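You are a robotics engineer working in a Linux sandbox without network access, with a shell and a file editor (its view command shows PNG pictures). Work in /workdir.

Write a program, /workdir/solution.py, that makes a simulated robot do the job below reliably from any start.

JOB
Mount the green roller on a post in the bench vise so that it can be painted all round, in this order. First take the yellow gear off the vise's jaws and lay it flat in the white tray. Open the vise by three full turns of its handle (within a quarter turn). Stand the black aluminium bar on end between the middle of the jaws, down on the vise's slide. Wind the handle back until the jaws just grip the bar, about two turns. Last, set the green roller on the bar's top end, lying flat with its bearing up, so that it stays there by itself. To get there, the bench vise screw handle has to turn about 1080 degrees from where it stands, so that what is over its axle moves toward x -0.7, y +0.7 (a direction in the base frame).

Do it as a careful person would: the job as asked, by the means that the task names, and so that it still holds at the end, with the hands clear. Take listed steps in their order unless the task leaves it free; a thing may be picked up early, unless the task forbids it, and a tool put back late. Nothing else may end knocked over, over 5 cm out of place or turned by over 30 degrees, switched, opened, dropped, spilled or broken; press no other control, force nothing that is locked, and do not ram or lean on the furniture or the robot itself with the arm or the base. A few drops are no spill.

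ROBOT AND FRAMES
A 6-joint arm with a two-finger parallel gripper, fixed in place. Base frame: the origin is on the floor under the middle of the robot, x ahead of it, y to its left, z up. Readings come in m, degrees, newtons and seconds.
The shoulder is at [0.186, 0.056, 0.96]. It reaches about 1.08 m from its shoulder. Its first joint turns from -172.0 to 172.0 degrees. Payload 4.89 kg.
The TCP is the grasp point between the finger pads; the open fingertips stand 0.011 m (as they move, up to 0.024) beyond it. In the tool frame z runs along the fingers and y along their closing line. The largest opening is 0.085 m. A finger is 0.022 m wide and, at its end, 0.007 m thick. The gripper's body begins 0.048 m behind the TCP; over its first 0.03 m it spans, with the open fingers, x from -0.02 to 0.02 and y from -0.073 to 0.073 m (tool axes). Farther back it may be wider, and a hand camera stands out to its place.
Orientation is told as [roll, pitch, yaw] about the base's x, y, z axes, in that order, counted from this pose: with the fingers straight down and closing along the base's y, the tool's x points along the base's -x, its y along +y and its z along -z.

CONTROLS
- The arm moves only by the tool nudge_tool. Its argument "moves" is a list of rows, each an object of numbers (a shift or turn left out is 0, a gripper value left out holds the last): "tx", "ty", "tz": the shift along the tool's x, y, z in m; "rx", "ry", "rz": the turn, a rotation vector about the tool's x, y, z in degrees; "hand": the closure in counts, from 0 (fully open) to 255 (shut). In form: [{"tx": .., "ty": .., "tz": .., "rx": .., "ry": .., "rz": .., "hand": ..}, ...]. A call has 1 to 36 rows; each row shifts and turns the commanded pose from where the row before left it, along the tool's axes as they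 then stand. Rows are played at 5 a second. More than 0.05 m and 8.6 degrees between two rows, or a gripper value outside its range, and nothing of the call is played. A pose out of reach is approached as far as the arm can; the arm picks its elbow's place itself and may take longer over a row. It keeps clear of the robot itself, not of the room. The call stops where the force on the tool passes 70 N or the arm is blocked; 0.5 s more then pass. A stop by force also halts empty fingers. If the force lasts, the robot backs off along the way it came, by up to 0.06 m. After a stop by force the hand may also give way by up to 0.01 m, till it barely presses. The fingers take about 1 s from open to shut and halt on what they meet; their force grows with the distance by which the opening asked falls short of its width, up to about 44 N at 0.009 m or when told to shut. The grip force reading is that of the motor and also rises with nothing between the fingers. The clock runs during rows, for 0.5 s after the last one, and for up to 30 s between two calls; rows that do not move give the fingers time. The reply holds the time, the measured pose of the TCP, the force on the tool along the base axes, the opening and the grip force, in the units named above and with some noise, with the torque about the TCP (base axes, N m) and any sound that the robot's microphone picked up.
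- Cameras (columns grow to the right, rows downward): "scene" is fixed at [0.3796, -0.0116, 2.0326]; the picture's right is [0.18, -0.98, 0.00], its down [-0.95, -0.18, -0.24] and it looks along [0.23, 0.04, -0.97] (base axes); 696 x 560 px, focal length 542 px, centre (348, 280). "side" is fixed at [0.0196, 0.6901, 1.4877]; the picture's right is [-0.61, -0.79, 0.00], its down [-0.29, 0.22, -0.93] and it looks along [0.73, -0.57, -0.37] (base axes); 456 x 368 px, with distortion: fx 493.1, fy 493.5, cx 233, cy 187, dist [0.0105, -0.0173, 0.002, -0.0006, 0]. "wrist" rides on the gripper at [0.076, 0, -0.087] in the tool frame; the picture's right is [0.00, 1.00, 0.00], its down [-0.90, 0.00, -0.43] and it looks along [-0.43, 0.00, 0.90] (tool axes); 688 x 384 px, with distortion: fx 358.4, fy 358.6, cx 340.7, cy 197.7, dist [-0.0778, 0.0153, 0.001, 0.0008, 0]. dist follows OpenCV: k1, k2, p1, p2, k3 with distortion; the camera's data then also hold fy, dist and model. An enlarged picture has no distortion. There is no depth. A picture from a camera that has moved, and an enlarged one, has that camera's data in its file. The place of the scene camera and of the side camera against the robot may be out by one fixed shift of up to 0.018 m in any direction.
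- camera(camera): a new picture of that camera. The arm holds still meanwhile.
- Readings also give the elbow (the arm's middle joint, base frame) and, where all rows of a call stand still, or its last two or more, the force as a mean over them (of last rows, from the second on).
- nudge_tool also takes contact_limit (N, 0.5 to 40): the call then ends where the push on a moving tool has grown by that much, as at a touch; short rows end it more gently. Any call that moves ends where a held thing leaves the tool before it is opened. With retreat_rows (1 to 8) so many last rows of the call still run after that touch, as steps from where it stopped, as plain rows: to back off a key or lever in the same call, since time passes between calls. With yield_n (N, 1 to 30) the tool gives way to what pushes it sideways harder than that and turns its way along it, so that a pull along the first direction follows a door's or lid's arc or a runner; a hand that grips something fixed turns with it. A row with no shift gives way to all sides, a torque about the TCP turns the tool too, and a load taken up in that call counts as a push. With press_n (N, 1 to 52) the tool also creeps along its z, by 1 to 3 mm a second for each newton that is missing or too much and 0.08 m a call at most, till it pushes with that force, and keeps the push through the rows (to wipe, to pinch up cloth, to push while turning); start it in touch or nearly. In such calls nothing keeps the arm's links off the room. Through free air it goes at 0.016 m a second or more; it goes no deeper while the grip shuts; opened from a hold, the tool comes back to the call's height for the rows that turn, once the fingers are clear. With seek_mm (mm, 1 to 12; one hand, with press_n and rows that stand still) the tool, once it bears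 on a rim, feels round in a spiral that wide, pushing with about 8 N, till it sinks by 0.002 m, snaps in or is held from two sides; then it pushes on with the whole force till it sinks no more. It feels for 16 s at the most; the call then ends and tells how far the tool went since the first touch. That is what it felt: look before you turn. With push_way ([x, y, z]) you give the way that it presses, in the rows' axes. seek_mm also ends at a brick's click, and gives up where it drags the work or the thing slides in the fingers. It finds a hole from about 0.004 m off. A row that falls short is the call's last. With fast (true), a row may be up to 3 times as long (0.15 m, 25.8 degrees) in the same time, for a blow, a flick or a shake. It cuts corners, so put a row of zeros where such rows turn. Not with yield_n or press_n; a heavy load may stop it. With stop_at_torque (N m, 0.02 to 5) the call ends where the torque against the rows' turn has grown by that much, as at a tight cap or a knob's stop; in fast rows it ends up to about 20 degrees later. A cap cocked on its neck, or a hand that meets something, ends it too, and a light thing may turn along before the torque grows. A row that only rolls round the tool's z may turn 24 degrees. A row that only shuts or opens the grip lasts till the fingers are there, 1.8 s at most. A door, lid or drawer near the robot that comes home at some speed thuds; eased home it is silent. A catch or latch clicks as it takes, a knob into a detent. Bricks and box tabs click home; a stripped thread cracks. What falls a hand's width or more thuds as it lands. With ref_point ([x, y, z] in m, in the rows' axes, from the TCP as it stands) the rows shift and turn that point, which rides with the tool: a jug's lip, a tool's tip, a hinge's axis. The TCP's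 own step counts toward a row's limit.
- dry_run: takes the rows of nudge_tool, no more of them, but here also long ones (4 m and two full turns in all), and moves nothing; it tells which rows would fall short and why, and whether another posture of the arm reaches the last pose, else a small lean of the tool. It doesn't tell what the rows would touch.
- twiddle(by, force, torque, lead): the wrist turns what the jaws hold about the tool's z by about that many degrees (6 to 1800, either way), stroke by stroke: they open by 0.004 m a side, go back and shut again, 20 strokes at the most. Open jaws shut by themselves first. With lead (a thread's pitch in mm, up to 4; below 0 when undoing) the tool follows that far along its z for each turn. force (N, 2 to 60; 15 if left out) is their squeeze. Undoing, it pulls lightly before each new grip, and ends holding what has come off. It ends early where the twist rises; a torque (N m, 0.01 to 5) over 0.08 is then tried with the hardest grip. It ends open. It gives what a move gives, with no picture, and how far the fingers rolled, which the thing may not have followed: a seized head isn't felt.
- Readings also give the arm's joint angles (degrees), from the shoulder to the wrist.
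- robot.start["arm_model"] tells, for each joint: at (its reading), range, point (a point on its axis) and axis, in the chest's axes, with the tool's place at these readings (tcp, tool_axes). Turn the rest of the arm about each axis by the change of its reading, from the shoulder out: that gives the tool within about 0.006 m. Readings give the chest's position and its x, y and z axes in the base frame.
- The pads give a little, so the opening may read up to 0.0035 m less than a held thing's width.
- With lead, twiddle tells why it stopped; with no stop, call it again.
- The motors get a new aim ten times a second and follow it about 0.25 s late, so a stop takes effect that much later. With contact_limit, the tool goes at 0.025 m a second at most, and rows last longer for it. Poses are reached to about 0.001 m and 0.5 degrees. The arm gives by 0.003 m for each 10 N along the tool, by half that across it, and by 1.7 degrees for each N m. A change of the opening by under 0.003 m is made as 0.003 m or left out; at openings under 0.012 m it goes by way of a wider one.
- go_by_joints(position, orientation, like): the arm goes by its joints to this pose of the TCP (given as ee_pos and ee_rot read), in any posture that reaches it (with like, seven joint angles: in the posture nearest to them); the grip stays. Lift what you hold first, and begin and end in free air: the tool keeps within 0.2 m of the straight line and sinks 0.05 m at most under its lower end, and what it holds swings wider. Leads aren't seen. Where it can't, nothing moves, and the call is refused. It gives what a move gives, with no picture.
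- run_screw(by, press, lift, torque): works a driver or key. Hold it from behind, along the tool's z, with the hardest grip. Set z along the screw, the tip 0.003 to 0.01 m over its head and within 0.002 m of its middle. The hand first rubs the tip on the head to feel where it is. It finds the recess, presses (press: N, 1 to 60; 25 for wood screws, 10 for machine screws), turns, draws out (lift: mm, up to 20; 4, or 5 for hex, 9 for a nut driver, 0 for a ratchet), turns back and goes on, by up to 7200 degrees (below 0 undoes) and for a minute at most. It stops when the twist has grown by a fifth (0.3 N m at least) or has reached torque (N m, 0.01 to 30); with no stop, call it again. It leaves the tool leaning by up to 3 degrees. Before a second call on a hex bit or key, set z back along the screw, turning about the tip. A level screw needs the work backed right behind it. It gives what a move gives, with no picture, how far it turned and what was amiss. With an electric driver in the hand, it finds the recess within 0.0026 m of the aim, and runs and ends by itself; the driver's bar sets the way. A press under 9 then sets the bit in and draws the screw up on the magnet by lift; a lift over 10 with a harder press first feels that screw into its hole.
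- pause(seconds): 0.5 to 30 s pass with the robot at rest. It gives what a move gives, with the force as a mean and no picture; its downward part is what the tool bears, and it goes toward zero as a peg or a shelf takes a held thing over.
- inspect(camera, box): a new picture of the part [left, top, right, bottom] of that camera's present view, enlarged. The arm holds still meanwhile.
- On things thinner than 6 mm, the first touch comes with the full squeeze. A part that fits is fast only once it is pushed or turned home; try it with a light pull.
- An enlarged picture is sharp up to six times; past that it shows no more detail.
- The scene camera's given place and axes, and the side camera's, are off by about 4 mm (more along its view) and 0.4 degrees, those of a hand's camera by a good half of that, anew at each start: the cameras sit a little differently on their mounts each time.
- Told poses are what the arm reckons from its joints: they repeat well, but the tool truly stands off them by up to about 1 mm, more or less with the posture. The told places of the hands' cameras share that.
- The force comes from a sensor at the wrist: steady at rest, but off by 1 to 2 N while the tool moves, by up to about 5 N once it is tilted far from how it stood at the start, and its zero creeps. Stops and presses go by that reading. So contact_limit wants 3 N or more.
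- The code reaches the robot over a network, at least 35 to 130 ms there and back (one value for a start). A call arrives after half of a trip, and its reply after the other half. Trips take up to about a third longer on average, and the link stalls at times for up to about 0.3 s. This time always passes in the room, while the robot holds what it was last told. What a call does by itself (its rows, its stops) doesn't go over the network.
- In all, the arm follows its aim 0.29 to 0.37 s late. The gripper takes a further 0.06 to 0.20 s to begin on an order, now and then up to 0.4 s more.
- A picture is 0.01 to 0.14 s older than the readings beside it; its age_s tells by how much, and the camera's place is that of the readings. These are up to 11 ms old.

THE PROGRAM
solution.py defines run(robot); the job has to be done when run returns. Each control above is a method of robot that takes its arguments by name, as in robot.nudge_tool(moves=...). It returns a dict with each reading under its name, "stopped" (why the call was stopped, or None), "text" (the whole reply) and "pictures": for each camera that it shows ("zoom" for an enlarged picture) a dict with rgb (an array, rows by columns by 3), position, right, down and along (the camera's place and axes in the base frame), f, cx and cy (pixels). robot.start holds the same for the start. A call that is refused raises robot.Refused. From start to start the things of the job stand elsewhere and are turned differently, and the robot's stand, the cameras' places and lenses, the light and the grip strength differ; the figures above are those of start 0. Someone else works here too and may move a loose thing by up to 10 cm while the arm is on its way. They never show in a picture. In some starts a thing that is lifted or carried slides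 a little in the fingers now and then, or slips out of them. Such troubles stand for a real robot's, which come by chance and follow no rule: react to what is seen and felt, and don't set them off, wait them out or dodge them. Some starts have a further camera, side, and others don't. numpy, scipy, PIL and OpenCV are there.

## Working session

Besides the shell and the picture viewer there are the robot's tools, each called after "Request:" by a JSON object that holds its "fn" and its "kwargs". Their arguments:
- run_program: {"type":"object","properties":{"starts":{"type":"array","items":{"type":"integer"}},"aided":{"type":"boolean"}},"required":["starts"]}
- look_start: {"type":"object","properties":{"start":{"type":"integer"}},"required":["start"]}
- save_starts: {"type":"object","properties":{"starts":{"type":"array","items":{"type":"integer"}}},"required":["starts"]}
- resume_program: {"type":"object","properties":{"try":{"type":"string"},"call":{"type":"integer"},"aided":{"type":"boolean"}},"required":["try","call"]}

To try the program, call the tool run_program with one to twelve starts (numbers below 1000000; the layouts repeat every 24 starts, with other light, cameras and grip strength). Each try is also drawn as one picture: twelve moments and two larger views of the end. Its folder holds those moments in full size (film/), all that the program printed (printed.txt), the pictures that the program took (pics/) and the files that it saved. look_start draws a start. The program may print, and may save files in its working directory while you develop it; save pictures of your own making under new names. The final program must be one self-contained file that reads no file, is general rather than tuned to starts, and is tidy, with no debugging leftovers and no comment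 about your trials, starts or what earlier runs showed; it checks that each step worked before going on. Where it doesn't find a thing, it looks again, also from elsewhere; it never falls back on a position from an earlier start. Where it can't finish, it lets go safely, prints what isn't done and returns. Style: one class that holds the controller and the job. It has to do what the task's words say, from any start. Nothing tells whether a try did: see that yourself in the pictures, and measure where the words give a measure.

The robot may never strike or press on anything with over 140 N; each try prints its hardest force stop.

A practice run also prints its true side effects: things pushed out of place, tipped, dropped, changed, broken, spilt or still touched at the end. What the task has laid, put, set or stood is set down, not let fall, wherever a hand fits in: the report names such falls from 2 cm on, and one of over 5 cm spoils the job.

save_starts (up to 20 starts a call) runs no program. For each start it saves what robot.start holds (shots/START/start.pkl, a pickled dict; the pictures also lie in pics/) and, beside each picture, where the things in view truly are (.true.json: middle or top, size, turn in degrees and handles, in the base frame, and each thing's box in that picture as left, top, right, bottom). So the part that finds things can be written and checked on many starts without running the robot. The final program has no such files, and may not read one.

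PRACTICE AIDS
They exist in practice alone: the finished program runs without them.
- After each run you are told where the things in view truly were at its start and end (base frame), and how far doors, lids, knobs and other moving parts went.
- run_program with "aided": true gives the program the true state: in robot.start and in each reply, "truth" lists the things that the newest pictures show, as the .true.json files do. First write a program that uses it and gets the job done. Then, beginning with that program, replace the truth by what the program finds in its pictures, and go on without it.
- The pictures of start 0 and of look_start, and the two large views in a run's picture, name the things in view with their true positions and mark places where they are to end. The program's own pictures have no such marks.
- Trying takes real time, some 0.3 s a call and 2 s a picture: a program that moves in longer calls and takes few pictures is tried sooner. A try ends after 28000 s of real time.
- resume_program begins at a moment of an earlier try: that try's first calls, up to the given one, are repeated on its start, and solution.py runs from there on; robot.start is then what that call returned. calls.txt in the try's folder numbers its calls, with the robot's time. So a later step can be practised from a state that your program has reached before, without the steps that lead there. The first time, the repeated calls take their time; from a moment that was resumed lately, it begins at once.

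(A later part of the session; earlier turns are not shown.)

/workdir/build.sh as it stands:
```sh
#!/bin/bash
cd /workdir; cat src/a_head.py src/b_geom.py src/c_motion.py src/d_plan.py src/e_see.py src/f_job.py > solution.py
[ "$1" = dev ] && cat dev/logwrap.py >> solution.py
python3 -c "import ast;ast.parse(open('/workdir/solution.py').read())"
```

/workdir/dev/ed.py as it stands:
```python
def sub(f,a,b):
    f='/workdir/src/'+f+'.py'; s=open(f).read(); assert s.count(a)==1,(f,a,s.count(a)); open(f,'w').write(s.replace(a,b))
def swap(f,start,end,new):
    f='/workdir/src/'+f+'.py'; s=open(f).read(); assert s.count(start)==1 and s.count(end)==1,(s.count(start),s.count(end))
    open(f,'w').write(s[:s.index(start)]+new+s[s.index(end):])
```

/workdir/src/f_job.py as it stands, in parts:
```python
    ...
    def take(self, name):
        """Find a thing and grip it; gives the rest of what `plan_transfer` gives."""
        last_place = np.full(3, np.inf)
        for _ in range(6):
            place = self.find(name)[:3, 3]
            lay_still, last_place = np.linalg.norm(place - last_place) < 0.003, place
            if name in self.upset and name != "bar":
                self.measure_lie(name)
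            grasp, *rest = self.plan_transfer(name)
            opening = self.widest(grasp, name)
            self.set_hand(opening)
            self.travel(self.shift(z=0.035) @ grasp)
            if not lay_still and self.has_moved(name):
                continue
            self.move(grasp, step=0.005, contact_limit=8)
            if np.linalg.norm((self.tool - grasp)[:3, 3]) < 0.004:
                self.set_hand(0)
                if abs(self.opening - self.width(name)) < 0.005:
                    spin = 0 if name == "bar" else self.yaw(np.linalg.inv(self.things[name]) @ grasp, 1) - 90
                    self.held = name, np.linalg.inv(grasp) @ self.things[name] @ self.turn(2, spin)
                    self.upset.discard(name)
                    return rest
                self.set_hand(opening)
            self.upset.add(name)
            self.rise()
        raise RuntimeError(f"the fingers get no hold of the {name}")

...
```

Request:
{"fn": "run_program", "kwargs": {"starts": [1,3,10,14], "aided": true}}

```text
start 1: the program ran to its end; ended at 357 s after 161 calls; force stops 0; side effects: roller tipped; roller doesn't lie flat; picture: runs/026_start1/film.png
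truly, at the start (base frame, m): printed gear middle [0.32, -0.6, 1.051], turned 180.0 degrees; flake tray top [0.93, -0.605, 0.889], turned -90.0 degrees; bench vise screw handle middle [0.236, -0.595, 0.927], turned to 360.0 degrees (shut -1080.0, open 5400.0); profile offcut middle [0.587, -0.613, 0.895], turned 138.0 degrees; bench vise jaws top [0.317, -0.595, 0.977], turned 180.0 degrees; printed roller middle [0.81, -0.6, 0.893], turned 180.0 degrees
truly, at the end (base frame, m): printed gear middle [0.929, -0.613, 0.898], turned -147.0 degrees; flake tray top [0.93, -0.605, 0.889], turned -90.0 degrees; bench vise screw handle middle [0.224, -0.595, 0.927], turned to 1439.5 degrees (shut -1080.0, open 5400.0); profile offcut middle [0.308, -0.596, 1.025], turned 179.0 degrees; bench vise jaws top [0.317, -0.595, 0.977], turned 180.0 degrees; printed roller middle [0.557, -0.613, 0.91], turned 131.0 degrees; bench vise jaw middle [0.332, -0.595, 0.965], slid to 0.016 (shut -0.012, open 0.06); second printed roller bearing middle [0.565, -0.606, 0.91], slid to 0.0 (shut 0.0, open 0.006); test cube middle [0.565, -0.775, 0.973], turned -170.0 degrees; green-trim printer bed middle [0.565, -0.805, 0.954], slid to -0.0 (shut -0.02, open 0.12); green-trim printer print head middle [0.595, -0.834, 1.103], slid to 0.0 (shut -0.08, open 0.14)
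truly, parts that move: bench vise screw handle turns from -1080 (shut) to 5400 (open) degrees: 360 at the start, 360 to 1439.5 on the way, 1439.5 at the end; bench vise jaw slides from -12 (shut) to 60 (open) mm: 4 at the start, 4 to 16 on the way, 16 at the end; green-trim printer print button slides from 0 (shut) to 3 (open) mm: -0 at the start, -0 to -0 on the way, -0 at the end; green-trim printer home button slides from 0 (shut) to 3 (open) mm: -0 at the start, -0 to -0 on the way, -0 at the end; green-trim printer unload button slides from 0 (shut) to 3 (open) mm: -0 at the start, -0 to -0 on the way, -0 at the end; green-trim printer print head slides from -80 (shut) to 140 (open) mm: 0 at the start, 0 to 0 on the way, 0 at the end; green-trim printer load button slides from 0 (shut) to 3 (open) mm: -0 at the start, -0 to -0 on the way, -0 at the end; green-trim printer heat button slides from 0 (shut) to 3 (open) mm: -0 at the start, -0 to -0 on the way, -0 at the end
The roller is mounted on the bar.

start 3: the program ran to its end; ended at 452 s after 202 calls; force stops 0; side effects: none; picture: runs/026_start3/film.png
truly, at the start (base frame, m): printed gear middle [0.55, 0.32, 1.051], turned -90.0 degrees; flake tray top [0.542, 0.944, 0.889], turned -9.0 degrees; bench vise screw handle middle [0.545, 0.237, 0.927], turned to 360.0 degrees (shut -1080.0, open 5400.0); profile offcut middle [0.556, 0.611, 0.895], turned -74.0 degrees; bench vise jaws top [0.545, 0.317, 0.977], turned -90.0 degrees; printed roller middle [0.55, 0.81, 0.893], turned -90.0 degrees; bench vise jaw middle [0.545, 0.344, 0.965], slid to 0.004 (shut -0.012, open 0.06)
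truly, at the end (base frame, m): printed gear middle [0.552, 0.943, 0.898], turned -15.0 degrees; flake tray top [0.542, 0.944, 0.889], turned -9.0 degrees; bench vise screw handle middle [0.544, 0.225, 0.927], turned to 1438.9 degrees (shut -1080.0, open 5400.0); profile offcut middle [0.547, 0.31, 1.025], turned -147.0 degrees; bench vise jaws top [0.545, 0.317, 0.977], turned -90.0 degrees; printed roller middle [0.547, 0.31, 1.093], turned -76.0 degrees; second printed roller bearing middle [0.547, 0.31, 1.104], slid to 0.0 (shut 0.0, open 0.006); bench vise jaw middle [0.545, 0.332, 0.965], slid to 0.016 (shut -0.012, open 0.06); green-trim printer print button middle [0.817, 0.471, 1.296], slid to -0.0 (shut 0.0, open 0.003); green-trim printer home button middle [0.817, 0.498, 1.296], slid to -0.0 (shut 0.0, open 0.003); green-trim printer unload button middle [0.817, 0.525, 1.296], slid to -0.0 (shut 0.0, open 0.003); green-trim printer load button middle [0.817, 0.552, 1.296], slid to -0.0 (shut 0.0, open 0.003); green-trim printer heat button middle [0.817, 0.579, 1.296], slid to -0.0 (shut 0.0, open 0.003); green-trim printer print head middle [0.784, 0.595, 1.103], slid to 0.0 (shut -0.08, open 0.14); test cube middle [0.725, 0.565, 0.973], turned -80.0 degrees; green-trim printer power switch middle [0.895, 0.376, 0.96], turned to -12.0 degrees (shut -12.0, open 12.0)
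truly, parts that move: bench vise screw handle turns from -1080 (shut) to 5400 (open) degrees: 360 at the start, 360 to 1438.9 on the way, 1438.9 at the end; bench vise jaw slides from -12 (shut) to 60 (open) mm: 4 at the start, 4 to 16 on the way, 16 at the end; green-trim printer print button slides from 0 (shut) to 3 (open) mm: -0 at the start, -0 to -0 on the way, -0 at the end; green-trim printer home button slides from 0 (shut) to 3 (open) mm: -0 at the start, -0 to -0 on the way, -0 at the end; green-trim printer print head slides from -80 (shut) to 140 (open) mm: 0 at the start, 0 to 0 on the way, 0 at the end; green-trim printer unload button slides from 0 (shut) to 3 (open) mm: -0 at the start, -0 to -0 on the way, -0 at the end; green-trim printer load button slides from 0 (shut) to 3 (open) mm: -0 at the start, -0 to -0 on the way, -0 at the end; green-trim printer heat button slides from 0 (shut) to 3 (open) mm: -0 at the start, -0 to -0 on the way, -0 at the end
The roller is mounted on the bar.

start 10: the program ran to its end; ended at 312 s after 143 calls; force stops 0; side effects: none; picture: runs/026_start10/film.png
truly, at the start (base frame, m): printed gear middle [0.445, 0.615, 1.051], turned -45.0 degrees; flake tray top [0.017, 1.05, 0.889], turned 45.0 degrees; bench vise screw handle middle [0.501, 0.553, 0.927], turned to 360.0 degrees (shut -1080.0, open 5400.0); profile offcut middle [0.205, 0.916, 0.895], turned 149.0 degrees; bench vise jaws top [0.444, 0.61, 0.977], turned -45.0 degrees; printed roller middle [0.099, 0.962, 0.893], turned -45.0 degrees
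truly, at the end (base frame, m): printed gear middle [0.017, 1.051, 0.898], turned -14.0 degrees; flake tray top [0.017, 1.05, 0.889], turned 45.0 degrees; bench vise screw handle middle [0.509, 0.544, 0.927], turned to 1439.0 degrees (shut -1080.0, open 5400.0); profile offcut middle [0.449, 0.604, 1.025], turned -46.0 degrees; bench vise jaws top [0.444, 0.61, 0.977], turned -45.0 degrees; printed roller middle [0.448, 0.603, 1.093], turned -47.0 degrees; second printed roller bearing middle [0.448, 0.603, 1.104], slid to 0.0 (shut 0.0, open 0.006); bench vise jaw middle [0.433, 0.62, 0.965], slid to 0.016 (shut -0.012, open 0.06); green-trim printer unload button middle [0.489, 0.949, 1.296], slid to -0.0 (shut 0.0, open 0.003); green-trim printer load button middle [0.47, 0.968, 1.296], slid to -0.0 (shut 0.0, open 0.003); green-trim printer heat button middle [0.451, 0.987, 1.296], slid to -0.0 (shut 0.0, open 0.003); green-trim printer print head middle [0.416, 0.975, 1.103], slid to 0.0 (shut -0.08, open 0.14); test cube middle [0.396, 0.912, 0.973], turned -35.0 degrees
truly, parts that move: bench vise screw handle turns from -1080 (shut) to 5400 (open) degrees: 360 at the start, 360 to 1439 on the way, 1439 at the end; bench vise jaw slides from -12 (shut) to 60 (open) mm: 4 at the start, 4 to 16 on the way, 16 at the end; green-trim printer unload button slides from 0 (shut) to 3 (open) mm: -0 at the start, -0 to -0 on the way, -0 at the end; green-trim printer print head slides from -80 (shut) to 140 (open) mm: 0 at the start, 0 to 0 on the way, 0 at the end; green-trim printer load button slides from 0 (shut) to 3 (open) mm: -0 at the start, -0 to -0 on the way, -0 at the end; green-trim printer heat button slides from 0 (shut) to 3 (open) mm: -0 at the start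, -0 to -0 on the way, -0 at the end; green-trim printer gantry slides from -90 (shut) to 95 (open) mm: -0 at the start, -0 to -0 on the way, -0 at the end; green-trim printer bed slides from -20 (shut) to 120 (open) mm: -0 at the start, -0 to -0 on the way, -0 at the end
The roller is mounted on the bar.

start 14: the program ran to its end; ended at 809 s after 371 calls; force stops 0; side effects: none; picture: runs/026_start14/film.png
truly, at the start (base frame, m): printed gear middle [0.615, -0.163, 1.051], turned -135.0 degrees; flake tray top [1.05, 0.265, 0.889], turned -45.0 degrees; bench vise screw handle middle [0.553, -0.218, 0.927], turned to 360.0 degrees (shut -1080.0, open 5400.0); profile offcut middle [0.871, 0.042, 0.895], turned -166.0 degrees; printed roller middle [0.962, 0.184, 0.893], turned -135.0 degrees; bench vise jaw middle [0.629, -0.142, 0.965], slid to 0.004 (shut -0.012, open 0.06)
truly, at the end (base frame, m): printed gear middle [1.057, 0.258, 0.898], turned -90.0 degrees; flake tray top [1.05, 0.265, 0.889], turned -45.0 degrees; bench vise screw handle middle [0.544, -0.226, 0.927], turned to 1439.8 degrees (shut -1080.0, open 5400.0); profile offcut middle [0.827, 0.072, 0.895], turned 60.0 degrees; bench vise jaws top [0.61, -0.161, 0.977], turned -135.0 degrees; printed roller middle [0.932, 0.176, 0.893], turned 165.0 degrees; second printed roller bearing middle [0.932, 0.176, 0.904], slid to 0.0 (shut 0.0, open 0.006); flake tray middle [1.05, 0.265, 0.905], turned -45.0 degrees; cube printer power switch middle [1.177, 0.209, 0.936], turned to -12.0 degrees (shut -12.0, open 12.0); test cube middle [0.912, -0.113, 0.973], turned -125.0 degrees; cube printer right levelling wheel middle [1.23, 0.163, 0.961], turned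 to 180.0 degrees (shut 0.0, open 270.0); green-trim printer bed middle [0.933, -0.134, 0.954], slid to -0.0 (shut -0.02, open 0.12); green-trim printer print head middle [0.975, -0.134, 1.103], slid to 0.0 (shut -0.08, open 0.14); green-trim printer gantry middle [1.005, -0.134, 1.1], slid to -0.0 (shut -0.09, open 0.095); green-trim printer feed tube middle [1.015, -0.035, 1.244]; green-trim printer head cable middle [1.077, -0.166, 1.102]
truly, parts that move: bench vise screw handle turns from -1080 (shut) to 5400 (open) degrees: 360 at the start, 360 to 1439.8 on the way, 1439.8 at the end; bench vise jaw slides from -12 (shut) to 60 (open) mm: 4 at the start, 4 to 16 on the way, 16 at the end; green-trim printer print button slides from 0 (shut) to 3 (open) mm: -0 at the start, -0 to -0 on the way, -0 at the end; green-trim printer home button slides from 0 (shut) to 3 (open) mm: -0 at the start, -0 to -0 on the way, -0 at the end; green-trim printer unload button slides from 0 (shut) to 3 (open) mm: -0 at the start, -0 to -0 on the way, -0 at the end; green-trim printer print head slides from -80 (shut) to 140 (open) mm: 0 at the start, 0 to 0 on the way, 0 at the end; green-trim printer load button slides from 0 (shut) to 3 (open) mm: -0 at the start, -0 to -0 on the way, -0 at the end; green-trim printer heat button slides from 0 (shut) to 3 (open) mm: -0 at the start, -0 to -0 on the way, -0 at the end
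The roller is mounted on the bar.
```

```bash
cd /workdir && for s in 1 3 10 14; do echo "== $s"; cat runs/026_start$s/drops.txt; done
```

```text
== 1
taken clear_jaws OK taken-aside taken 
DROP bar row 1/24 true [-289   11  895]t0 seen [-290   10  895] t0 @173s taken 
DROP bar row 2/36 true [-254    5  895]t0 seen [-254    4  895] t0 @200s taken taken 
DROP bar row 1/34 true [-308   -9  895]t0 seen [-309  -10  895] t0 @264s taken stand_bar OK taken 
DROP roller row 12/28 true [-233   17  910]t90 FAIL the roller is not to be found 
== 3
taken clear_jaws OK taken 
DROP bar row 0/34 true [-293    8  895]t90 seen [-294    9  895] t0 @163s taken 
DROP bar row 0/31 true [-295   -6  895]t180 seen [-296   -5  895] t0 @184s taken 
DROP bar row 3/26 true [-248   17  895]t0 seen [-249   18  895] t0 @206s taken-aside taken stand_bar OK taken 
DROP roller row 0/28 true [-459    7  893]t0 seen [-460    8  885] t0 @292s lie [-460    9  894] t0  vs [-459    7  893]t0 lie [-517   -7  894] t0  vs [-516   -8  893]t0 taken 
DROP roller row 0/30 true [-508    8  893]t0 seen [-507    9  885] t0 @361s lie [-508    9  894] t0  vs [-508    8  893]t0 taken 
DROP roller row 10/29 true [-313   12  893]t0 seen [-313   13  885] t0 @405s lie [-313   13  894] t0  vs [-313   12  893]t0 taken mount_roller OK 
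== 10
taken clear_jaws OK taken-aside taken 
DROP bar row 7/29 true [-247   12  895]t0 seen [-247   12  895] t0 @164s taken 
DROP bar row 0/36 true [-257   12  895]t0 seen [-258   12  895] t0 @189s taken 
DROP bar row 0/36 true [-252   -2  895]t0 seen [-253   -3  895] t0 @208s taken stand_bar OK taken 
DROP roller row 12/28 true [-215   46  893]t0 seen [-215   47  885] t0 @263s lie [-215   48  894] t0  vs [-215   46  893]t0 taken mount_roller OK 
== 14
taken clear_jaws OK taken-aside taken 
DROP bar row 3/26 true unseen seen [-291   19  895] t0 @178s taken 
DROP bar row 0/36 true [-235   32  895]t90 seen [-236   32  895] t0 @205s taken-aside taken 
DROP bar row 0/25 true [-309   -3  895]t0 seen [-310   -3  895] t0 @267s taken FAIL the bar does not stay in its place taken 
DROP roller row 0/28 true [-503    3  893]t0 seen [-504    2  885] t0 @329s lie [-504    2  894] t0  vs [-503    3  893]t0 taken taken taken taken taken FAIL the roller does not stay in its place 
```

```bash
cd /workdir && python3 - <<'E'
import sys; sys.path.insert(0,'dev')
from ed import *
sub('f_job','''        for _ in range(6):
            if self.deliver''','''        for _ in range(10):
            if self.deliver''')
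E
./build.sh dev
```

```text
(no output)
```

Request:
{"fn": "run_program", "kwargs": {"starts": [17,96,97,98,99,100,101,102]}}

```text
start 17: the program ran to its end; ended at 316 s after 143 calls; force stops 0; side effects: none; picture: runs/027_start17/film.png
truly, at the start (base frame, m): printed gear middle [0.22, -0.75, 1.051], turned -180.0 degrees; flake tray top [0.83, -0.755, 0.889], turned -90.0 degrees; bench vise screw handle middle [0.137, -0.745, 0.927], turned to 360.0 degrees (shut -1080.0, open 5400.0); profile offcut middle [0.461, -0.72, 0.895], turned -6.0 degrees; printed roller middle [0.71, -0.75, 0.893], turned -180.0 degrees
truly, at the end (base frame, m): printed gear middle [0.832, -0.755, 0.898], turned -143.0 degrees; flake tray top [0.83, -0.755, 0.889], turned -90.0 degrees; bench vise screw handle middle [0.133, -0.72, 0.934], turned to 685.3 degrees (shut -1080.0, open 5400.0); profile offcut middle [0.213, -0.743, 1.025], turned 90.0 degrees; printed roller middle [0.21, -0.741, 1.093], turned 130.0 degrees; second printed roller bearing middle [0.21, -0.741, 1.104], slid to 0.0 (shut 0.0, open 0.006); bench vise jaw middle [0.241, -0.745, 0.965], slid to 0.0076 (shut -0.012, open 0.06); green-trim printer print button middle [0.371, -1.017, 1.296], slid to -0.0 (shut 0.0, open 0.003); green-trim printer home button middle [0.398, -1.017, 1.296], slid to -0.0 (shut 0.0, open 0.003); green-trim printer unload button middle [0.425, -1.017, 1.296], slid to -0.0 (shut 0.0, open 0.003); green-trim printer load button middle [0.452, -1.017, 1.296], slid to -0.0 (shut 0.0, open 0.003); green-trim printer heat button middle [0.479, -1.017, 1.296], slid to -0.0 (shut 0.0, open 0.003); green-trim printer print head middle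 [0.495, -0.984, 1.103], slid to 0.0 (shut -0.08, open 0.14); test cube middle [0.465, -0.925, 0.973], turned -170.0 degrees; green-trim printer feed tube middle [0.593, -0.943, 1.244]; green-trim printer gantry middle [0.516, -1.006, 1.1], slid to -0.0 (shut -0.09, open 0.095)
truly, parts that move: bench vise screw handle turns from -1080 (shut) to 5400 (open) degrees: 360 at the start, 360 to 1437.8 on the way, 685.3 at the end; bench vise jaw slides from -12 (shut) to 60 (open) mm: 4 at the start, 4 to 16 on the way, 7.6 at the end; green-trim printer print button slides from 0 (shut) to 3 (open) mm: -0 at the start, -0 to -0 on the way, -0 at the end; green-trim printer home button slides from 0 (shut) to 3 (open) mm: -0 at the start, -0 to -0 on the way, -0 at the end; green-trim printer unload button slides from 0 (shut) to 3 (open) mm: -0 at the start, -0 to -0 on the way, -0 at the end; green-trim printer print head slides from -80 (shut) to 140 (open) mm: 0 at the start, 0 to 0 on the way, 0 at the end; green-trim printer load button slides from 0 (shut) to 3 (open) mm: -0 at the start, -0 to -0 on the way, -0 at the end; green-trim printer heat button slides from 0 (shut) to 3 (open) mm: -0 at the start, -0 to -0 on the way, -0 at the end
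The roller is mounted on the bar.

start 96: the program ran to its end; ended at 313 s after 140 calls; force stops 0; side effects: none; picture: runs/027_start96/film.png
truly, at the start (base frame, m): printed gear middle [0.615, -0.092, 1.051], turned -135.0 degrees; flake tray top [1.05, 0.336, 0.889], turned -45.0 degrees; bench vise screw handle middle [0.553, -0.147, 0.927], turned to 360.0 degrees (shut -1080.0, open 5400.0); profile offcut middle [0.867, 0.181, 0.895], turned -162.0 degrees; bench vise jaws top [0.61, -0.09, 0.977], turned -135.0 degrees; printed roller middle [0.962, 0.255, 0.893], turned -135.0 degrees; bench vise jaw middle [0.629, -0.071, 0.965], slid to 0.004 (shut -0.012, open 0.06)
truly, at the end (base frame, m): printed gear middle [1.036, 0.328, 0.898], turned -143.0 degrees; flake tray top [1.05, 0.336, 0.889], turned -45.0 degrees; bench vise screw handle middle [0.536, -0.136, 0.932], turned to 692.1 degrees (shut -1080.0, open 5400.0); profile offcut middle [0.604, -0.091, 1.025], turned -45.0 degrees; bench vise jaws top [0.61, -0.09, 0.977], turned -135.0 degrees; printed roller middle [0.604, -0.091, 1.093], turned 165.0 degrees; second printed roller bearing middle [0.604, -0.091, 1.104], slid to 0.0 (shut 0.0, open 0.006); bench vise jaw middle [0.626, -0.074, 0.965], slid to 0.0077 (shut -0.012, open 0.06); green-trim printer print button middle [0.911, -0.174, 1.296], slid to -0.0 (shut 0.0, open 0.003); green-trim printer home button middle [0.93, -0.154, 1.296], slid to -0.0 (shut 0.0, open 0.003); green-trim printer unload button middle [0.949, -0.135, 1.296], slid to -0.0 (shut 0.0, open 0.003); green-trim printer load button middle [0.968, -0.116, 1.296], slid to -0.0 (shut 0.0, open 0.003); green-trim printer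 heat button middle [0.987, -0.097, 1.296], slid to -0.0 (shut 0.0, open 0.003); green-trim printer print head middle [0.975, -0.063, 1.103], slid to 0.0 (shut -0.08, open 0.14); test cube middle [0.912, -0.042, 0.973], turned -125.0 degrees; green-trim printer gantry middle [1.005, -0.063, 1.1], slid to -0.0 (shut -0.09, open 0.095)
truly, parts that move: bench vise screw handle turns from -1080 (shut) to 5400 (open) degrees: 360 at the start, 360 to 1439.3 on the way, 692.1 at the end; bench vise jaw slides from -12 (shut) to 60 (open) mm: 4 at the start, 4 to 16 on the way, 7.7 at the end; green-trim printer print button slides from 0 (shut) to 3 (open) mm: -0 at the start, -0 to -0 on the way, -0 at the end; green-trim printer home button slides from 0 (shut) to 3 (open) mm: -0 at the start, -0 to -0 on the way, -0 at the end; green-trim printer unload button slides from 0 (shut) to 3 (open) mm: -0 at the start, -0 to -0 on the way, -0 at the end; green-trim printer print head slides from -80 (shut) to 140 (open) mm: 0 at the start, 0 to 0 on the way, 0 at the end; green-trim printer load button slides from 0 (shut) to 3 (open) mm: -0 at the start, -0 to -0 on the way, -0 at the end; green-trim printer heat button slides from 0 (shut) to 3 (open) mm: -0 at the start, -0 to -0 on the way, -0 at the end
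The roller is mounted on the bar.

start 97: the program ran to its end; ended at 296 s after 121 calls; force stops 0; side effects: none; picture: runs/027_start97/film.png
truly, at the start (base frame, m): printed gear middle [0.32, -0.6, 1.051], turned -180.0 degrees; flake tray top [0.93, -0.605, 0.889], turned -90.0 degrees; bench vise screw handle middle [0.237, -0.595, 0.927], turned to 360.0 degrees (shut -1080.0, open 5400.0); profile offcut middle [0.587, -0.613, 0.895], turned 138.0 degrees; bench vise jaws top [0.317, -0.595, 0.977], turned -180.0 degrees; printed roller middle [0.81, -0.6, 0.893], turned -180.0 degrees; bench vise jaw middle [0.344, -0.595, 0.965], slid to 0.004 (shut -0.012, open 0.06)
truly, at the end (base frame, m): printed gear middle [0.93, -0.606, 0.898], turned -148.0 degrees; flake tray top [0.93, -0.605, 0.889], turned -90.0 degrees; bench vise screw handle middle [0.233, -0.574, 0.932], turned to 691.1 degrees (shut -1080.0, open 5400.0); profile offcut middle [0.313, -0.595, 1.025], turned -90.0 degrees; bench vise jaws top [0.317, -0.595, 0.977], turned -180.0 degrees; printed roller middle [0.312, -0.594, 1.093], turned 135.0 degrees; second printed roller bearing middle [0.312, -0.594, 1.104], slid to 0.0 (shut 0.0, open 0.006); bench vise jaw middle [0.341, -0.595, 0.965], slid to 0.0077 (shut -0.012, open 0.06); green-trim printer print button middle [0.471, -0.867, 1.296], slid to -0.0 (shut 0.0, open 0.003); green-trim printer home button middle [0.498, -0.867, 1.296], slid to -0.0 (shut 0.0, open 0.003); green-trim printer unload button middle [0.525, -0.867, 1.296], slid to -0.0 (shut 0.0, open 0.003); green-trim printer load button middle [0.552, -0.867, 1.296], slid to -0.0 (shut 0.0, open 0.003); green-trim printer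 heat button middle [0.579, -0.867, 1.296], slid to -0.0 (shut 0.0, open 0.003); green-trim printer print head middle [0.595, -0.834, 1.103], slid to 0.0 (shut -0.08, open 0.14); test cube middle [0.565, -0.775, 0.973], turned -170.0 degrees
truly, parts that move: bench vise screw handle turns from -1080 (shut) to 5400 (open) degrees: 360 at the start, 360 to 1440.3 on the way, 691.1 at the end; bench vise jaw slides from -12 (shut) to 60 (open) mm: 4 at the start, 4 to 16 on the way, 7.7 at the end; green-trim printer print button slides from 0 (shut) to 3 (open) mm: -0 at the start, -0 to -0 on the way, -0 at the end; green-trim printer home button slides from 0 (shut) to 3 (open) mm: -0 at the start, -0 to -0 on the way, -0 at the end; green-trim printer unload button slides from 0 (shut) to 3 (open) mm: -0 at the start, -0 to -0 on the way, -0 at the end; green-trim printer print head slides from -80 (shut) to 140 (open) mm: 0 at the start, 0 to 0 on the way, 0 at the end; green-trim printer load button slides from 0 (shut) to 3 (open) mm: -0 at the start, -0 to -0 on the way, -0 at the end; green-trim printer heat button slides from 0 (shut) to 3 (open) mm: -0 at the start, -0 to -0 on the way, -0 at the end
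The roller is mounted on the bar.

start 98: the program ran to its end; ended at 97 s after 31 calls; force stops 0; side effects: none; picture: runs/027_start98/film.png
truly, at the start (base frame, m): printed gear middle [0.65, 0.02, 1.051], turned -90.0 degrees; flake tray top [0.648, 0.714, 0.889], turned 148.0 degrees; bench vise screw handle middle [0.645, -0.064, 0.927], turned to 360.0 degrees (shut -1080.0, open 5400.0); profile offcut middle [0.648, 0.325, 0.895], turned 77.0 degrees; bench vise jaws top [0.645, 0.017, 0.977], turned -90.0 degrees; printed roller middle [0.65, 0.51, 0.893], turned -90.0 degrees
truly, at the end (base frame, m): printed gear middle [0.65, 0.02, 1.051], turned -90.0 degrees; flake tray top [0.648, 0.714, 0.889], turned 148.0 degrees; bench vise screw handle middle [0.645, -0.064, 0.927], turned to 360.0 degrees (shut -1080.0, open 5400.0); profile offcut middle [0.648, 0.325, 0.895], turned 77.0 degrees; bench vise jaws top [0.645, 0.017, 0.977], turned -90.0 degrees; printed roller middle [0.65, 0.51, 0.893], turned -90.0 degrees; bench vise jaw middle [0.645, 0.044, 0.965], slid to 0.004 (shut -0.012, open 0.06); test cube middle [0.825, 0.265, 0.973], turned -80.0 degrees; green-trim printer bed middle [0.855, 0.265, 0.954], slid to -0.0 (shut -0.02, open 0.12); green-trim printer print head middle [0.884, 0.295, 1.103], slid to 0.0 (shut -0.08, open 0.14)
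truly, parts that move: bench vise screw handle turns from -1080 (shut) to 5400 (open) degrees: 360 at the start, 360 to 360 on the way, 360 at the end; bench vise jaw slides from -12 (shut) to 60 (open) mm: 4 at the start, 4 to 4 on the way, 4 at the end; green-trim printer print button slides from 0 (shut) to 3 (open) mm: -0 at the start, -0 to -0 on the way, -0 at the end; green-trim printer home button slides from 0 (shut) to 3 (open) mm: -0 at the start, -0 to -0 on the way, -0 at the end; green-trim printer unload button slides from 0 (shut) to 3 (open) mm: -0 at the start, -0 to -0 on the way, -0 at the end; green-trim printer print head slides from -80 (shut) to 140 (open) mm: 0 at the start, 0 to 0 on the way, 0 at the end; green-trim printer load button slides from 0 (shut) to 3 (open) mm: -0 at the start, -0 to -0 on the way, -0 at the end; green-trim printer heat button slides from 0 (shut) to 3 (open) mm: -0 at the start, -0 to -0 on the way, -0 at the end
Stopped: the tray is not to be found. Not done: find the vise and the things; lay the gear in the tray; open the vise by three turns; stand the bar between the jaws; wind the jaws onto the bar; set the roller on the bar.

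start 99: the program ran to its end; ended at 289 s after 121 calls; force stops 0; side effects: none; picture: runs/027_start99/film.png
truly, at the start (base frame, m): printed gear middle [0.55, 0.32, 1.051], turned -90.0 degrees; flake tray top [0.542, 0.944, 0.889], turned -9.0 degrees; bench vise screw handle middle [0.545, 0.236, 0.927], turned to 360.0 degrees (shut -1080.0, open 5400.0); profile offcut middle [0.556, 0.611, 0.895], turned -74.0 degrees; bench vise jaws top [0.545, 0.317, 0.977], turned -90.0 degrees; printed roller middle [0.55, 0.81, 0.893], turned -90.0 degrees; bench vise jaw middle [0.545, 0.344, 0.965], slid to 0.004 (shut -0.012, open 0.06)
truly, at the end (base frame, m): printed gear middle [0.543, 0.946, 0.898], turned -15.0 degrees; flake tray top [0.542, 0.944, 0.889], turned -9.0 degrees; bench vise screw handle middle [0.52, 0.233, 0.934], turned to 685.4 degrees (shut -1080.0, open 5400.0); profile offcut middle [0.546, 0.313, 1.025], turned -180.0 degrees; bench vise jaws top [0.545, 0.317, 0.977], turned -90.0 degrees; printed roller middle [0.545, 0.313, 1.093], turned -173.0 degrees; second printed roller bearing middle [0.545, 0.313, 1.104], slid to 0.0 (shut 0.0, open 0.006); green-trim printer print button middle [0.817, 0.471, 1.296], slid to -0.0 (shut 0.0, open 0.003); bench vise jaw middle [0.545, 0.341, 0.965], slid to 0.0076 (shut -0.012, open 0.06); green-trim printer home button middle [0.817, 0.498, 1.296], slid to -0.0 (shut 0.0, open 0.003); green-trim printer unload button middle [0.817, 0.525, 1.296], slid to -0.0 (shut 0.0, open 0.003); green-trim printer load button middle [0.817, 0.552, 1.296], slid to -0.0 (shut 0.0, open 0.003); green-trim printer heat button middle [0.817, 0.579, 1.296], slid to -0.0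 (shut 0.0, open 0.003); green-trim printer print head middle [0.784, 0.595, 1.103], slid to 0.0 (shut -0.08, open 0.14); green-trim printer feed tube middle [0.743, 0.693, 1.244]; green-trim printer gantry middle [0.806, 0.615, 1.1], slid to -0.0 (shut -0.09, open 0.095)
truly, parts that move: bench vise screw handle turns from -1080 (shut) to 5400 (open) degrees: 360 at the start, 360 to 1439 on the way, 685.4 at the end; bench vise jaw slides from -12 (shut) to 60 (open) mm: 4 at the start, 4 to 16 on the way, 7.6 at the end; green-trim printer print button slides from 0 (shut) to 3 (open) mm: -0 at the start, -0 to -0 on the way, -0 at the end; green-trim printer home button slides from 0 (shut) to 3 (open) mm: -0 at the start, -0 to -0 on the way, -0 at the end; green-trim printer unload button slides from 0 (shut) to 3 (open) mm: -0 at the start, -0 to -0 on the way, -0 at the end; green-trim printer print head slides from -80 (shut) to 140 (open) mm: 0 at the start, 0 to 0 on the way, 0 at the end; green-trim printer load button slides from 0 (shut) to 3 (open) mm: -0 at the start, -0 to -0 on the way, -0 at the end; green-trim printer heat button slides from 0 (shut) to 3 (open) mm: -0 at the start, -0 to -0 on the way, -0 at the end
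The roller is mounted on the bar.

start 100: the program ran to its end; ended at 256 s after 102 calls; force stops 0; side effects: none; picture: runs/027_start100/film.png
truly, at the start (base frame, m): printed gear middle [0.474, -0.658, 1.051], turned -135.0 degrees; flake tray top [0.968, -0.16, 0.889], turned 152.0 degrees; bench vise screw handle middle [0.411, -0.713, 0.927], turned to 360.0 degrees (shut -1080.0, open 5400.0); profile offcut middle [0.673, -0.462, 0.895], turned 144.0 degrees; printed roller middle [0.82, -0.311, 0.893], turned -135.0 degrees
truly, at the end (base frame, m): printed gear middle [0.969, -0.162, 0.898], turned -77.0 degrees; flake tray top [0.968, -0.16, 0.889], turned 152.0 degrees; bench vise screw handle middle [0.393, -0.7, 0.933], turned to 689.7 degrees (shut -1080.0, open 5400.0); profile offcut middle [0.464, -0.657, 1.025], turned -44.0 degrees; printed roller middle [0.464, -0.657, 1.093], turned -173.0 degrees; second printed roller bearing middle [0.464, -0.657, 1.104], slid to 0.0 (shut 0.0, open 0.006); green-trim printer print button middle [0.769, -0.739, 1.296], slid to -0.0 (shut 0.0, open 0.003); green-trim printer home button middle [0.788, -0.72, 1.296], slid to -0.0 (shut 0.0, open 0.003); bench vise jaw middle [0.485, -0.639, 0.965], slid to 0.0077 (shut -0.012, open 0.06); green-trim printer unload button middle [0.807, -0.701, 1.296], slid to -0.0 (shut 0.0, open 0.003); green-trim printer load button middle [0.827, -0.682, 1.296], slid to -0.0 (shut 0.0, open 0.003); green-trim printer heat button middle [0.846, -0.663, 1.296], slid to -0.0 (shut 0.0, open 0.003); green-trim printer print head middle [0.834, -0.628, 1.103], slid to 0.0 (shut -0.08, open 0.14); green-trim printer feed tube middle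 [0.874, -0.53, 1.244]; green-trim printer gantry middle [0.864, -0.629, 1.1], slid to -0.0 (shut -0.09, open 0.095); test cube middle [0.771, -0.608, 0.973], turned -125.0 degrees
truly, parts that move: bench vise screw handle turns from -1080 (shut) to 5400 (open) degrees: 360 at the start, 360 to 1438.5 on the way, 689.7 at the end; bench vise jaw slides from -12 (shut) to 60 (open) mm: 4 at the start, 4 to 16 on the way, 7.7 at the end; green-trim printer print button slides from 0 (shut) to 3 (open) mm: -0 at the start, -0 to -0 on the way, -0 at the end; green-trim printer home button slides from 0 (shut) to 3 (open) mm: -0 at the start, -0 to -0 on the way, -0 at the end; green-trim printer unload button slides from 0 (shut) to 3 (open) mm: -0 at the start, -0 to -0 on the way, -0 at the end; green-trim printer print head slides from -80 (shut) to 140 (open) mm: 0 at the start, 0 to 0 on the way, 0 at the end; green-trim printer load button slides from 0 (shut) to 3 (open) mm: -0 at the start, -0 to -0 on the way, -0 at the end; green-trim printer heat button slides from 0 (shut) to 3 (open) mm: -0 at the start, -0 to -0 on the way, -0 at the end
The roller is mounted on the bar.

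start 101: the program ran to its end; ended at 275 s after 100 calls; force stops 0; side effects: none; picture: runs/027_start101/film.png
truly, at the start (base frame, m): printed gear middle [0.37, -0.5, 1.051], turned -180.0 degrees; flake tray top [0.98, -0.505, 0.889], turned -90.0 degrees; bench vise screw handle middle [0.287, -0.495, 0.927], turned to 360.0 degrees (shut -1080.0, open 5400.0); profile offcut middle [0.77, -0.515, 0.895], turned -70.0 degrees; bench vise jaws top [0.367, -0.495, 0.977], turned -180.0 degrees; printed roller middle [0.86, -0.5, 0.893], turned -180.0 degrees
truly, at the end (base frame, m): printed gear middle [0.967, -0.496, 0.898], turned 143.0 degrees; flake tray top [0.98, -0.505, 0.889], turned -90.0 degrees; bench vise screw handle middle [0.283, -0.474, 0.932], turned to 691.6 degrees (shut -1080.0, open 5400.0); profile offcut middle [0.363, -0.495, 1.025], turned -90.0 degrees; bench vise jaws top [0.367, -0.495, 0.977], turned -180.0 degrees; printed roller middle [0.363, -0.495, 1.093], turned 150.0 degrees; second printed roller bearing middle [0.363, -0.495, 1.104], slid to 0.0 (shut 0.0, open 0.006); bench vise jaw middle [0.391, -0.495, 0.965], slid to 0.0077 (shut -0.012, open 0.06); green-trim printer print button middle [0.521, -0.767, 1.296], slid to -0.0 (shut 0.0, open 0.003); green-trim printer home button middle [0.548, -0.767, 1.296], slid to -0.0 (shut 0.0, open 0.003); green-trim printer unload button middle [0.575, -0.767, 1.296], slid to -0.0 (shut 0.0, open 0.003); green-trim printer load button middle [0.602, -0.767, 1.296], slid to -0.0 (shut 0.0, open 0.003); green-trim printer heat button middle [0.629, -0.767, 1.296], slid to -0.0 (shut 0.0, open 0.003); green-trim printer print head middle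 [0.645, -0.734, 1.103], slid to 0.0 (shut -0.08, open 0.14); test cube middle [0.615, -0.675, 0.973], turned -170.0 degrees; green-trim printer power switch middle [0.426, -0.845, 0.96], turned to -12.0 degrees (shut -12.0, open 12.0)
truly, parts that move: bench vise screw handle turns from -1080 (shut) to 5400 (open) degrees: 360 at the start, 360 to 1442.8 on the way, 691.6 at the end; bench vise jaw slides from -12 (shut) to 60 (open) mm: 4 at the start, 4 to 16 on the way, 7.7 at the end; green-trim printer print button slides from 0 (shut) to 3 (open) mm: -0 at the start, -0 to -0 on the way, -0 at the end; green-trim printer home button slides from 0 (shut) to 3 (open) mm: -0 at the start, -0 to -0 on the way, -0 at the end; green-trim printer unload button slides from 0 (shut) to 3 (open) mm: -0 at the start, -0 to -0 on the way, -0 at the end; green-trim printer print head slides from -80 (shut) to 140 (open) mm: 0 at the start, 0 to 0 on the way, 0 at the end; green-trim printer load button slides from 0 (shut) to 3 (open) mm: -0 at the start, -0 to -0 on the way, -0 at the end; green-trim printer heat button slides from 0 (shut) to 3 (open) mm: -0 at the start, -0 to -0 on the way, -0 at the end
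The roller is mounted on the bar.

start 102: the program ran to its end; ended at 312 s after 131 calls; force stops 0; side effects: none; picture: runs/027_start102/film.png
truly, at the start (base frame, m): printed gear middle [0.545, -0.375, 1.051], turned -135.0 degrees; flake tray top [1.005, 0.089, 0.889], turned 119.0 degrees; bench vise screw handle middle [0.482, -0.43, 0.927], turned to 360.0 degrees (shut -1080.0, open 5400.0); profile offcut middle [0.799, -0.082, 0.895], turned -120.0 degrees; bench vise jaws top [0.539, -0.373, 0.977], turned -135.0 degrees; printed roller middle [0.891, -0.028, 0.893], turned -135.0 degrees; bench vise jaw middle [0.558, -0.354, 0.965], slid to 0.004 (shut -0.012, open 0.06)
truly, at the end (base frame, m): printed gear middle [1.005, 0.088, 0.898], turned -120.0 degrees; flake tray top [1.005, 0.089, 0.889], turned 119.0 degrees; bench vise screw handle middle [0.464, -0.418, 0.932], turned to 690.6 degrees (shut -1080.0, open 5400.0); profile offcut middle [0.535, -0.375, 1.025], turned -45.0 degrees; printed roller middle [0.536, -0.375, 1.093], turned 180.0 degrees; second printed roller bearing middle [0.536, -0.375, 1.104], slid to 0.0 (shut 0.0, open 0.006); bench vise jaw middle [0.556, -0.357, 0.965], slid to 0.0077 (shut -0.012, open 0.06); green-trim printer print button middle [0.84, -0.456, 1.296], slid to -0.0 (shut 0.0, open 0.003); green-trim printer home button middle [0.859, -0.437, 1.296], slid to -0.0 (shut 0.0, open 0.003); green-trim printer unload button middle [0.878, -0.418, 1.296], slid to -0.0 (shut 0.0, open 0.003); green-trim printer load button middle [0.897, -0.399, 1.296], slid to -0.0 (shut 0.0, open 0.003); green-trim printer heat button middle [0.916, -0.38, 1.296], slid to -0.0 (shut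 0.0, open 0.003); green-trim printer print head middle [0.904, -0.346, 1.103], slid to 0.0 (shut -0.08, open 0.14); test cube middle [0.842, -0.325, 0.973], turned -125.0 degrees
truly, parts that move: bench vise screw handle turns from -1080 (shut) to 5400 (open) degrees: 360 at the start, 360 to 1438.2 on the way, 690.6 at the end; bench vise jaw slides from -12 (shut) to 60 (open) mm: 4 at the start, 4 to 16 on the way, 7.7 at the end; green-trim printer print button slides from 0 (shut) to 3 (open) mm: -0 at the start, -0 to -0 on the way, -0 at the end; green-trim printer home button slides from 0 (shut) to 3 (open) mm: -0 at the start, -0 to -0 on the way, -0 at the end; green-trim printer unload button slides from 0 (shut) to 3 (open) mm: -0 at the start, -0 to -0 on the way, -0 at the end; green-trim printer print head slides from -80 (shut) to 140 (open) mm: 0 at the start, 0 to 0 on the way, 0 at the end; green-trim printer load button slides from 0 (shut) to 3 (open) mm: -0 at the start, -0 to -0 on the way, -0 at the end; green-trim printer heat button slides from 0 (shut) to 3 (open) mm: -0 at the start, -0 to -0 on the way, -0 at the end
The roller is mounted on the bar.
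```

```bash
cd /workdir; python3 dev/brief.py 027
```

```text
== 17 cal 0.55 err 0.2,2.8,-0.3 |gear dz4.6 gap17.4 gap29.4 |bar dz-1.1 post0.58 post0.52 |roller LOST#93 |roller slid dz2.0 |roller slid dz8.9 
     push -0.4 0.5 0.0 -0.4 2.8 2.1 0.5 3.2 2.3 4.1
== 96 cal 0.45 err 0.3,-0.4,-0.0 |gear dz1.2 gap17.5 gap28.9 |bar LOST#51 |bar LOST#63 |bar dz1.4 |bar slid dz2.3 post0.48 post0.55 |roller dz0.9 
     push 1.1 0.8 -0.6 0.4 1.0 1.3 1.5 2.1 2.7
== 97 cal 0.50 err -0.3,-0.4,-0.3 |gear dz1.0 gap17.4 gap29.3 |bar dz0.1 |bar slid dz1.2 post0.65 post0.60 |roller slid dz1.1 
     push 1.1 0.7 0.3 1.7 -0.0 3.1 0.5 2.4 3.9
== 98 cal 0.59 err -0.5,-0.5,-0.2 
     push
== 99 cal 0.48 err -0.1,-0.7,0.1 |gear dz0.6 gap17.3 gap28.9 MOVED-bar |bar dz0.1 |bar dz0.0 post0.51 post0.54 |roller dz-0.2 
     push 0.8 1.1 1.1 1.4 1.5 2.5 2.7 1.7 0.3 2.9 7.3
== 100 cal 0.62 err 0.0,1.1,-0.4 |gear dz0.7 gap17.4 gap29.3 |bar slid dz-0.4 post0.53 post0.55 |roller dz-0.2 
     push 1.0 0.7 1.6 2.2 2.5 3.1 2.7 2.3 3.9
== 101 cal 0.49 err 1.2,0.2,-0.1 |gear dz0.9 gap17.3 gap29.2 |bar dz0.4 post0.48 post0.39 |roller dz-0.7 
     push 1.1 2.0 -0.2 1.8 2.3 2.4 2.0 3.0 3.4
== 102 cal 0.54 err -1.2,0.8,-0.3 |gear dz-0.0 gap17.5 gap29.1 MOVED-bar |bar LOST#58 |bar dz4.2 |bar dz-1.1 post0.59 post0.60 |roller dz0.7 
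     push -0.2 0.6 1.6 2.0 0.8 2.6 2.4 2.2 3.0
```

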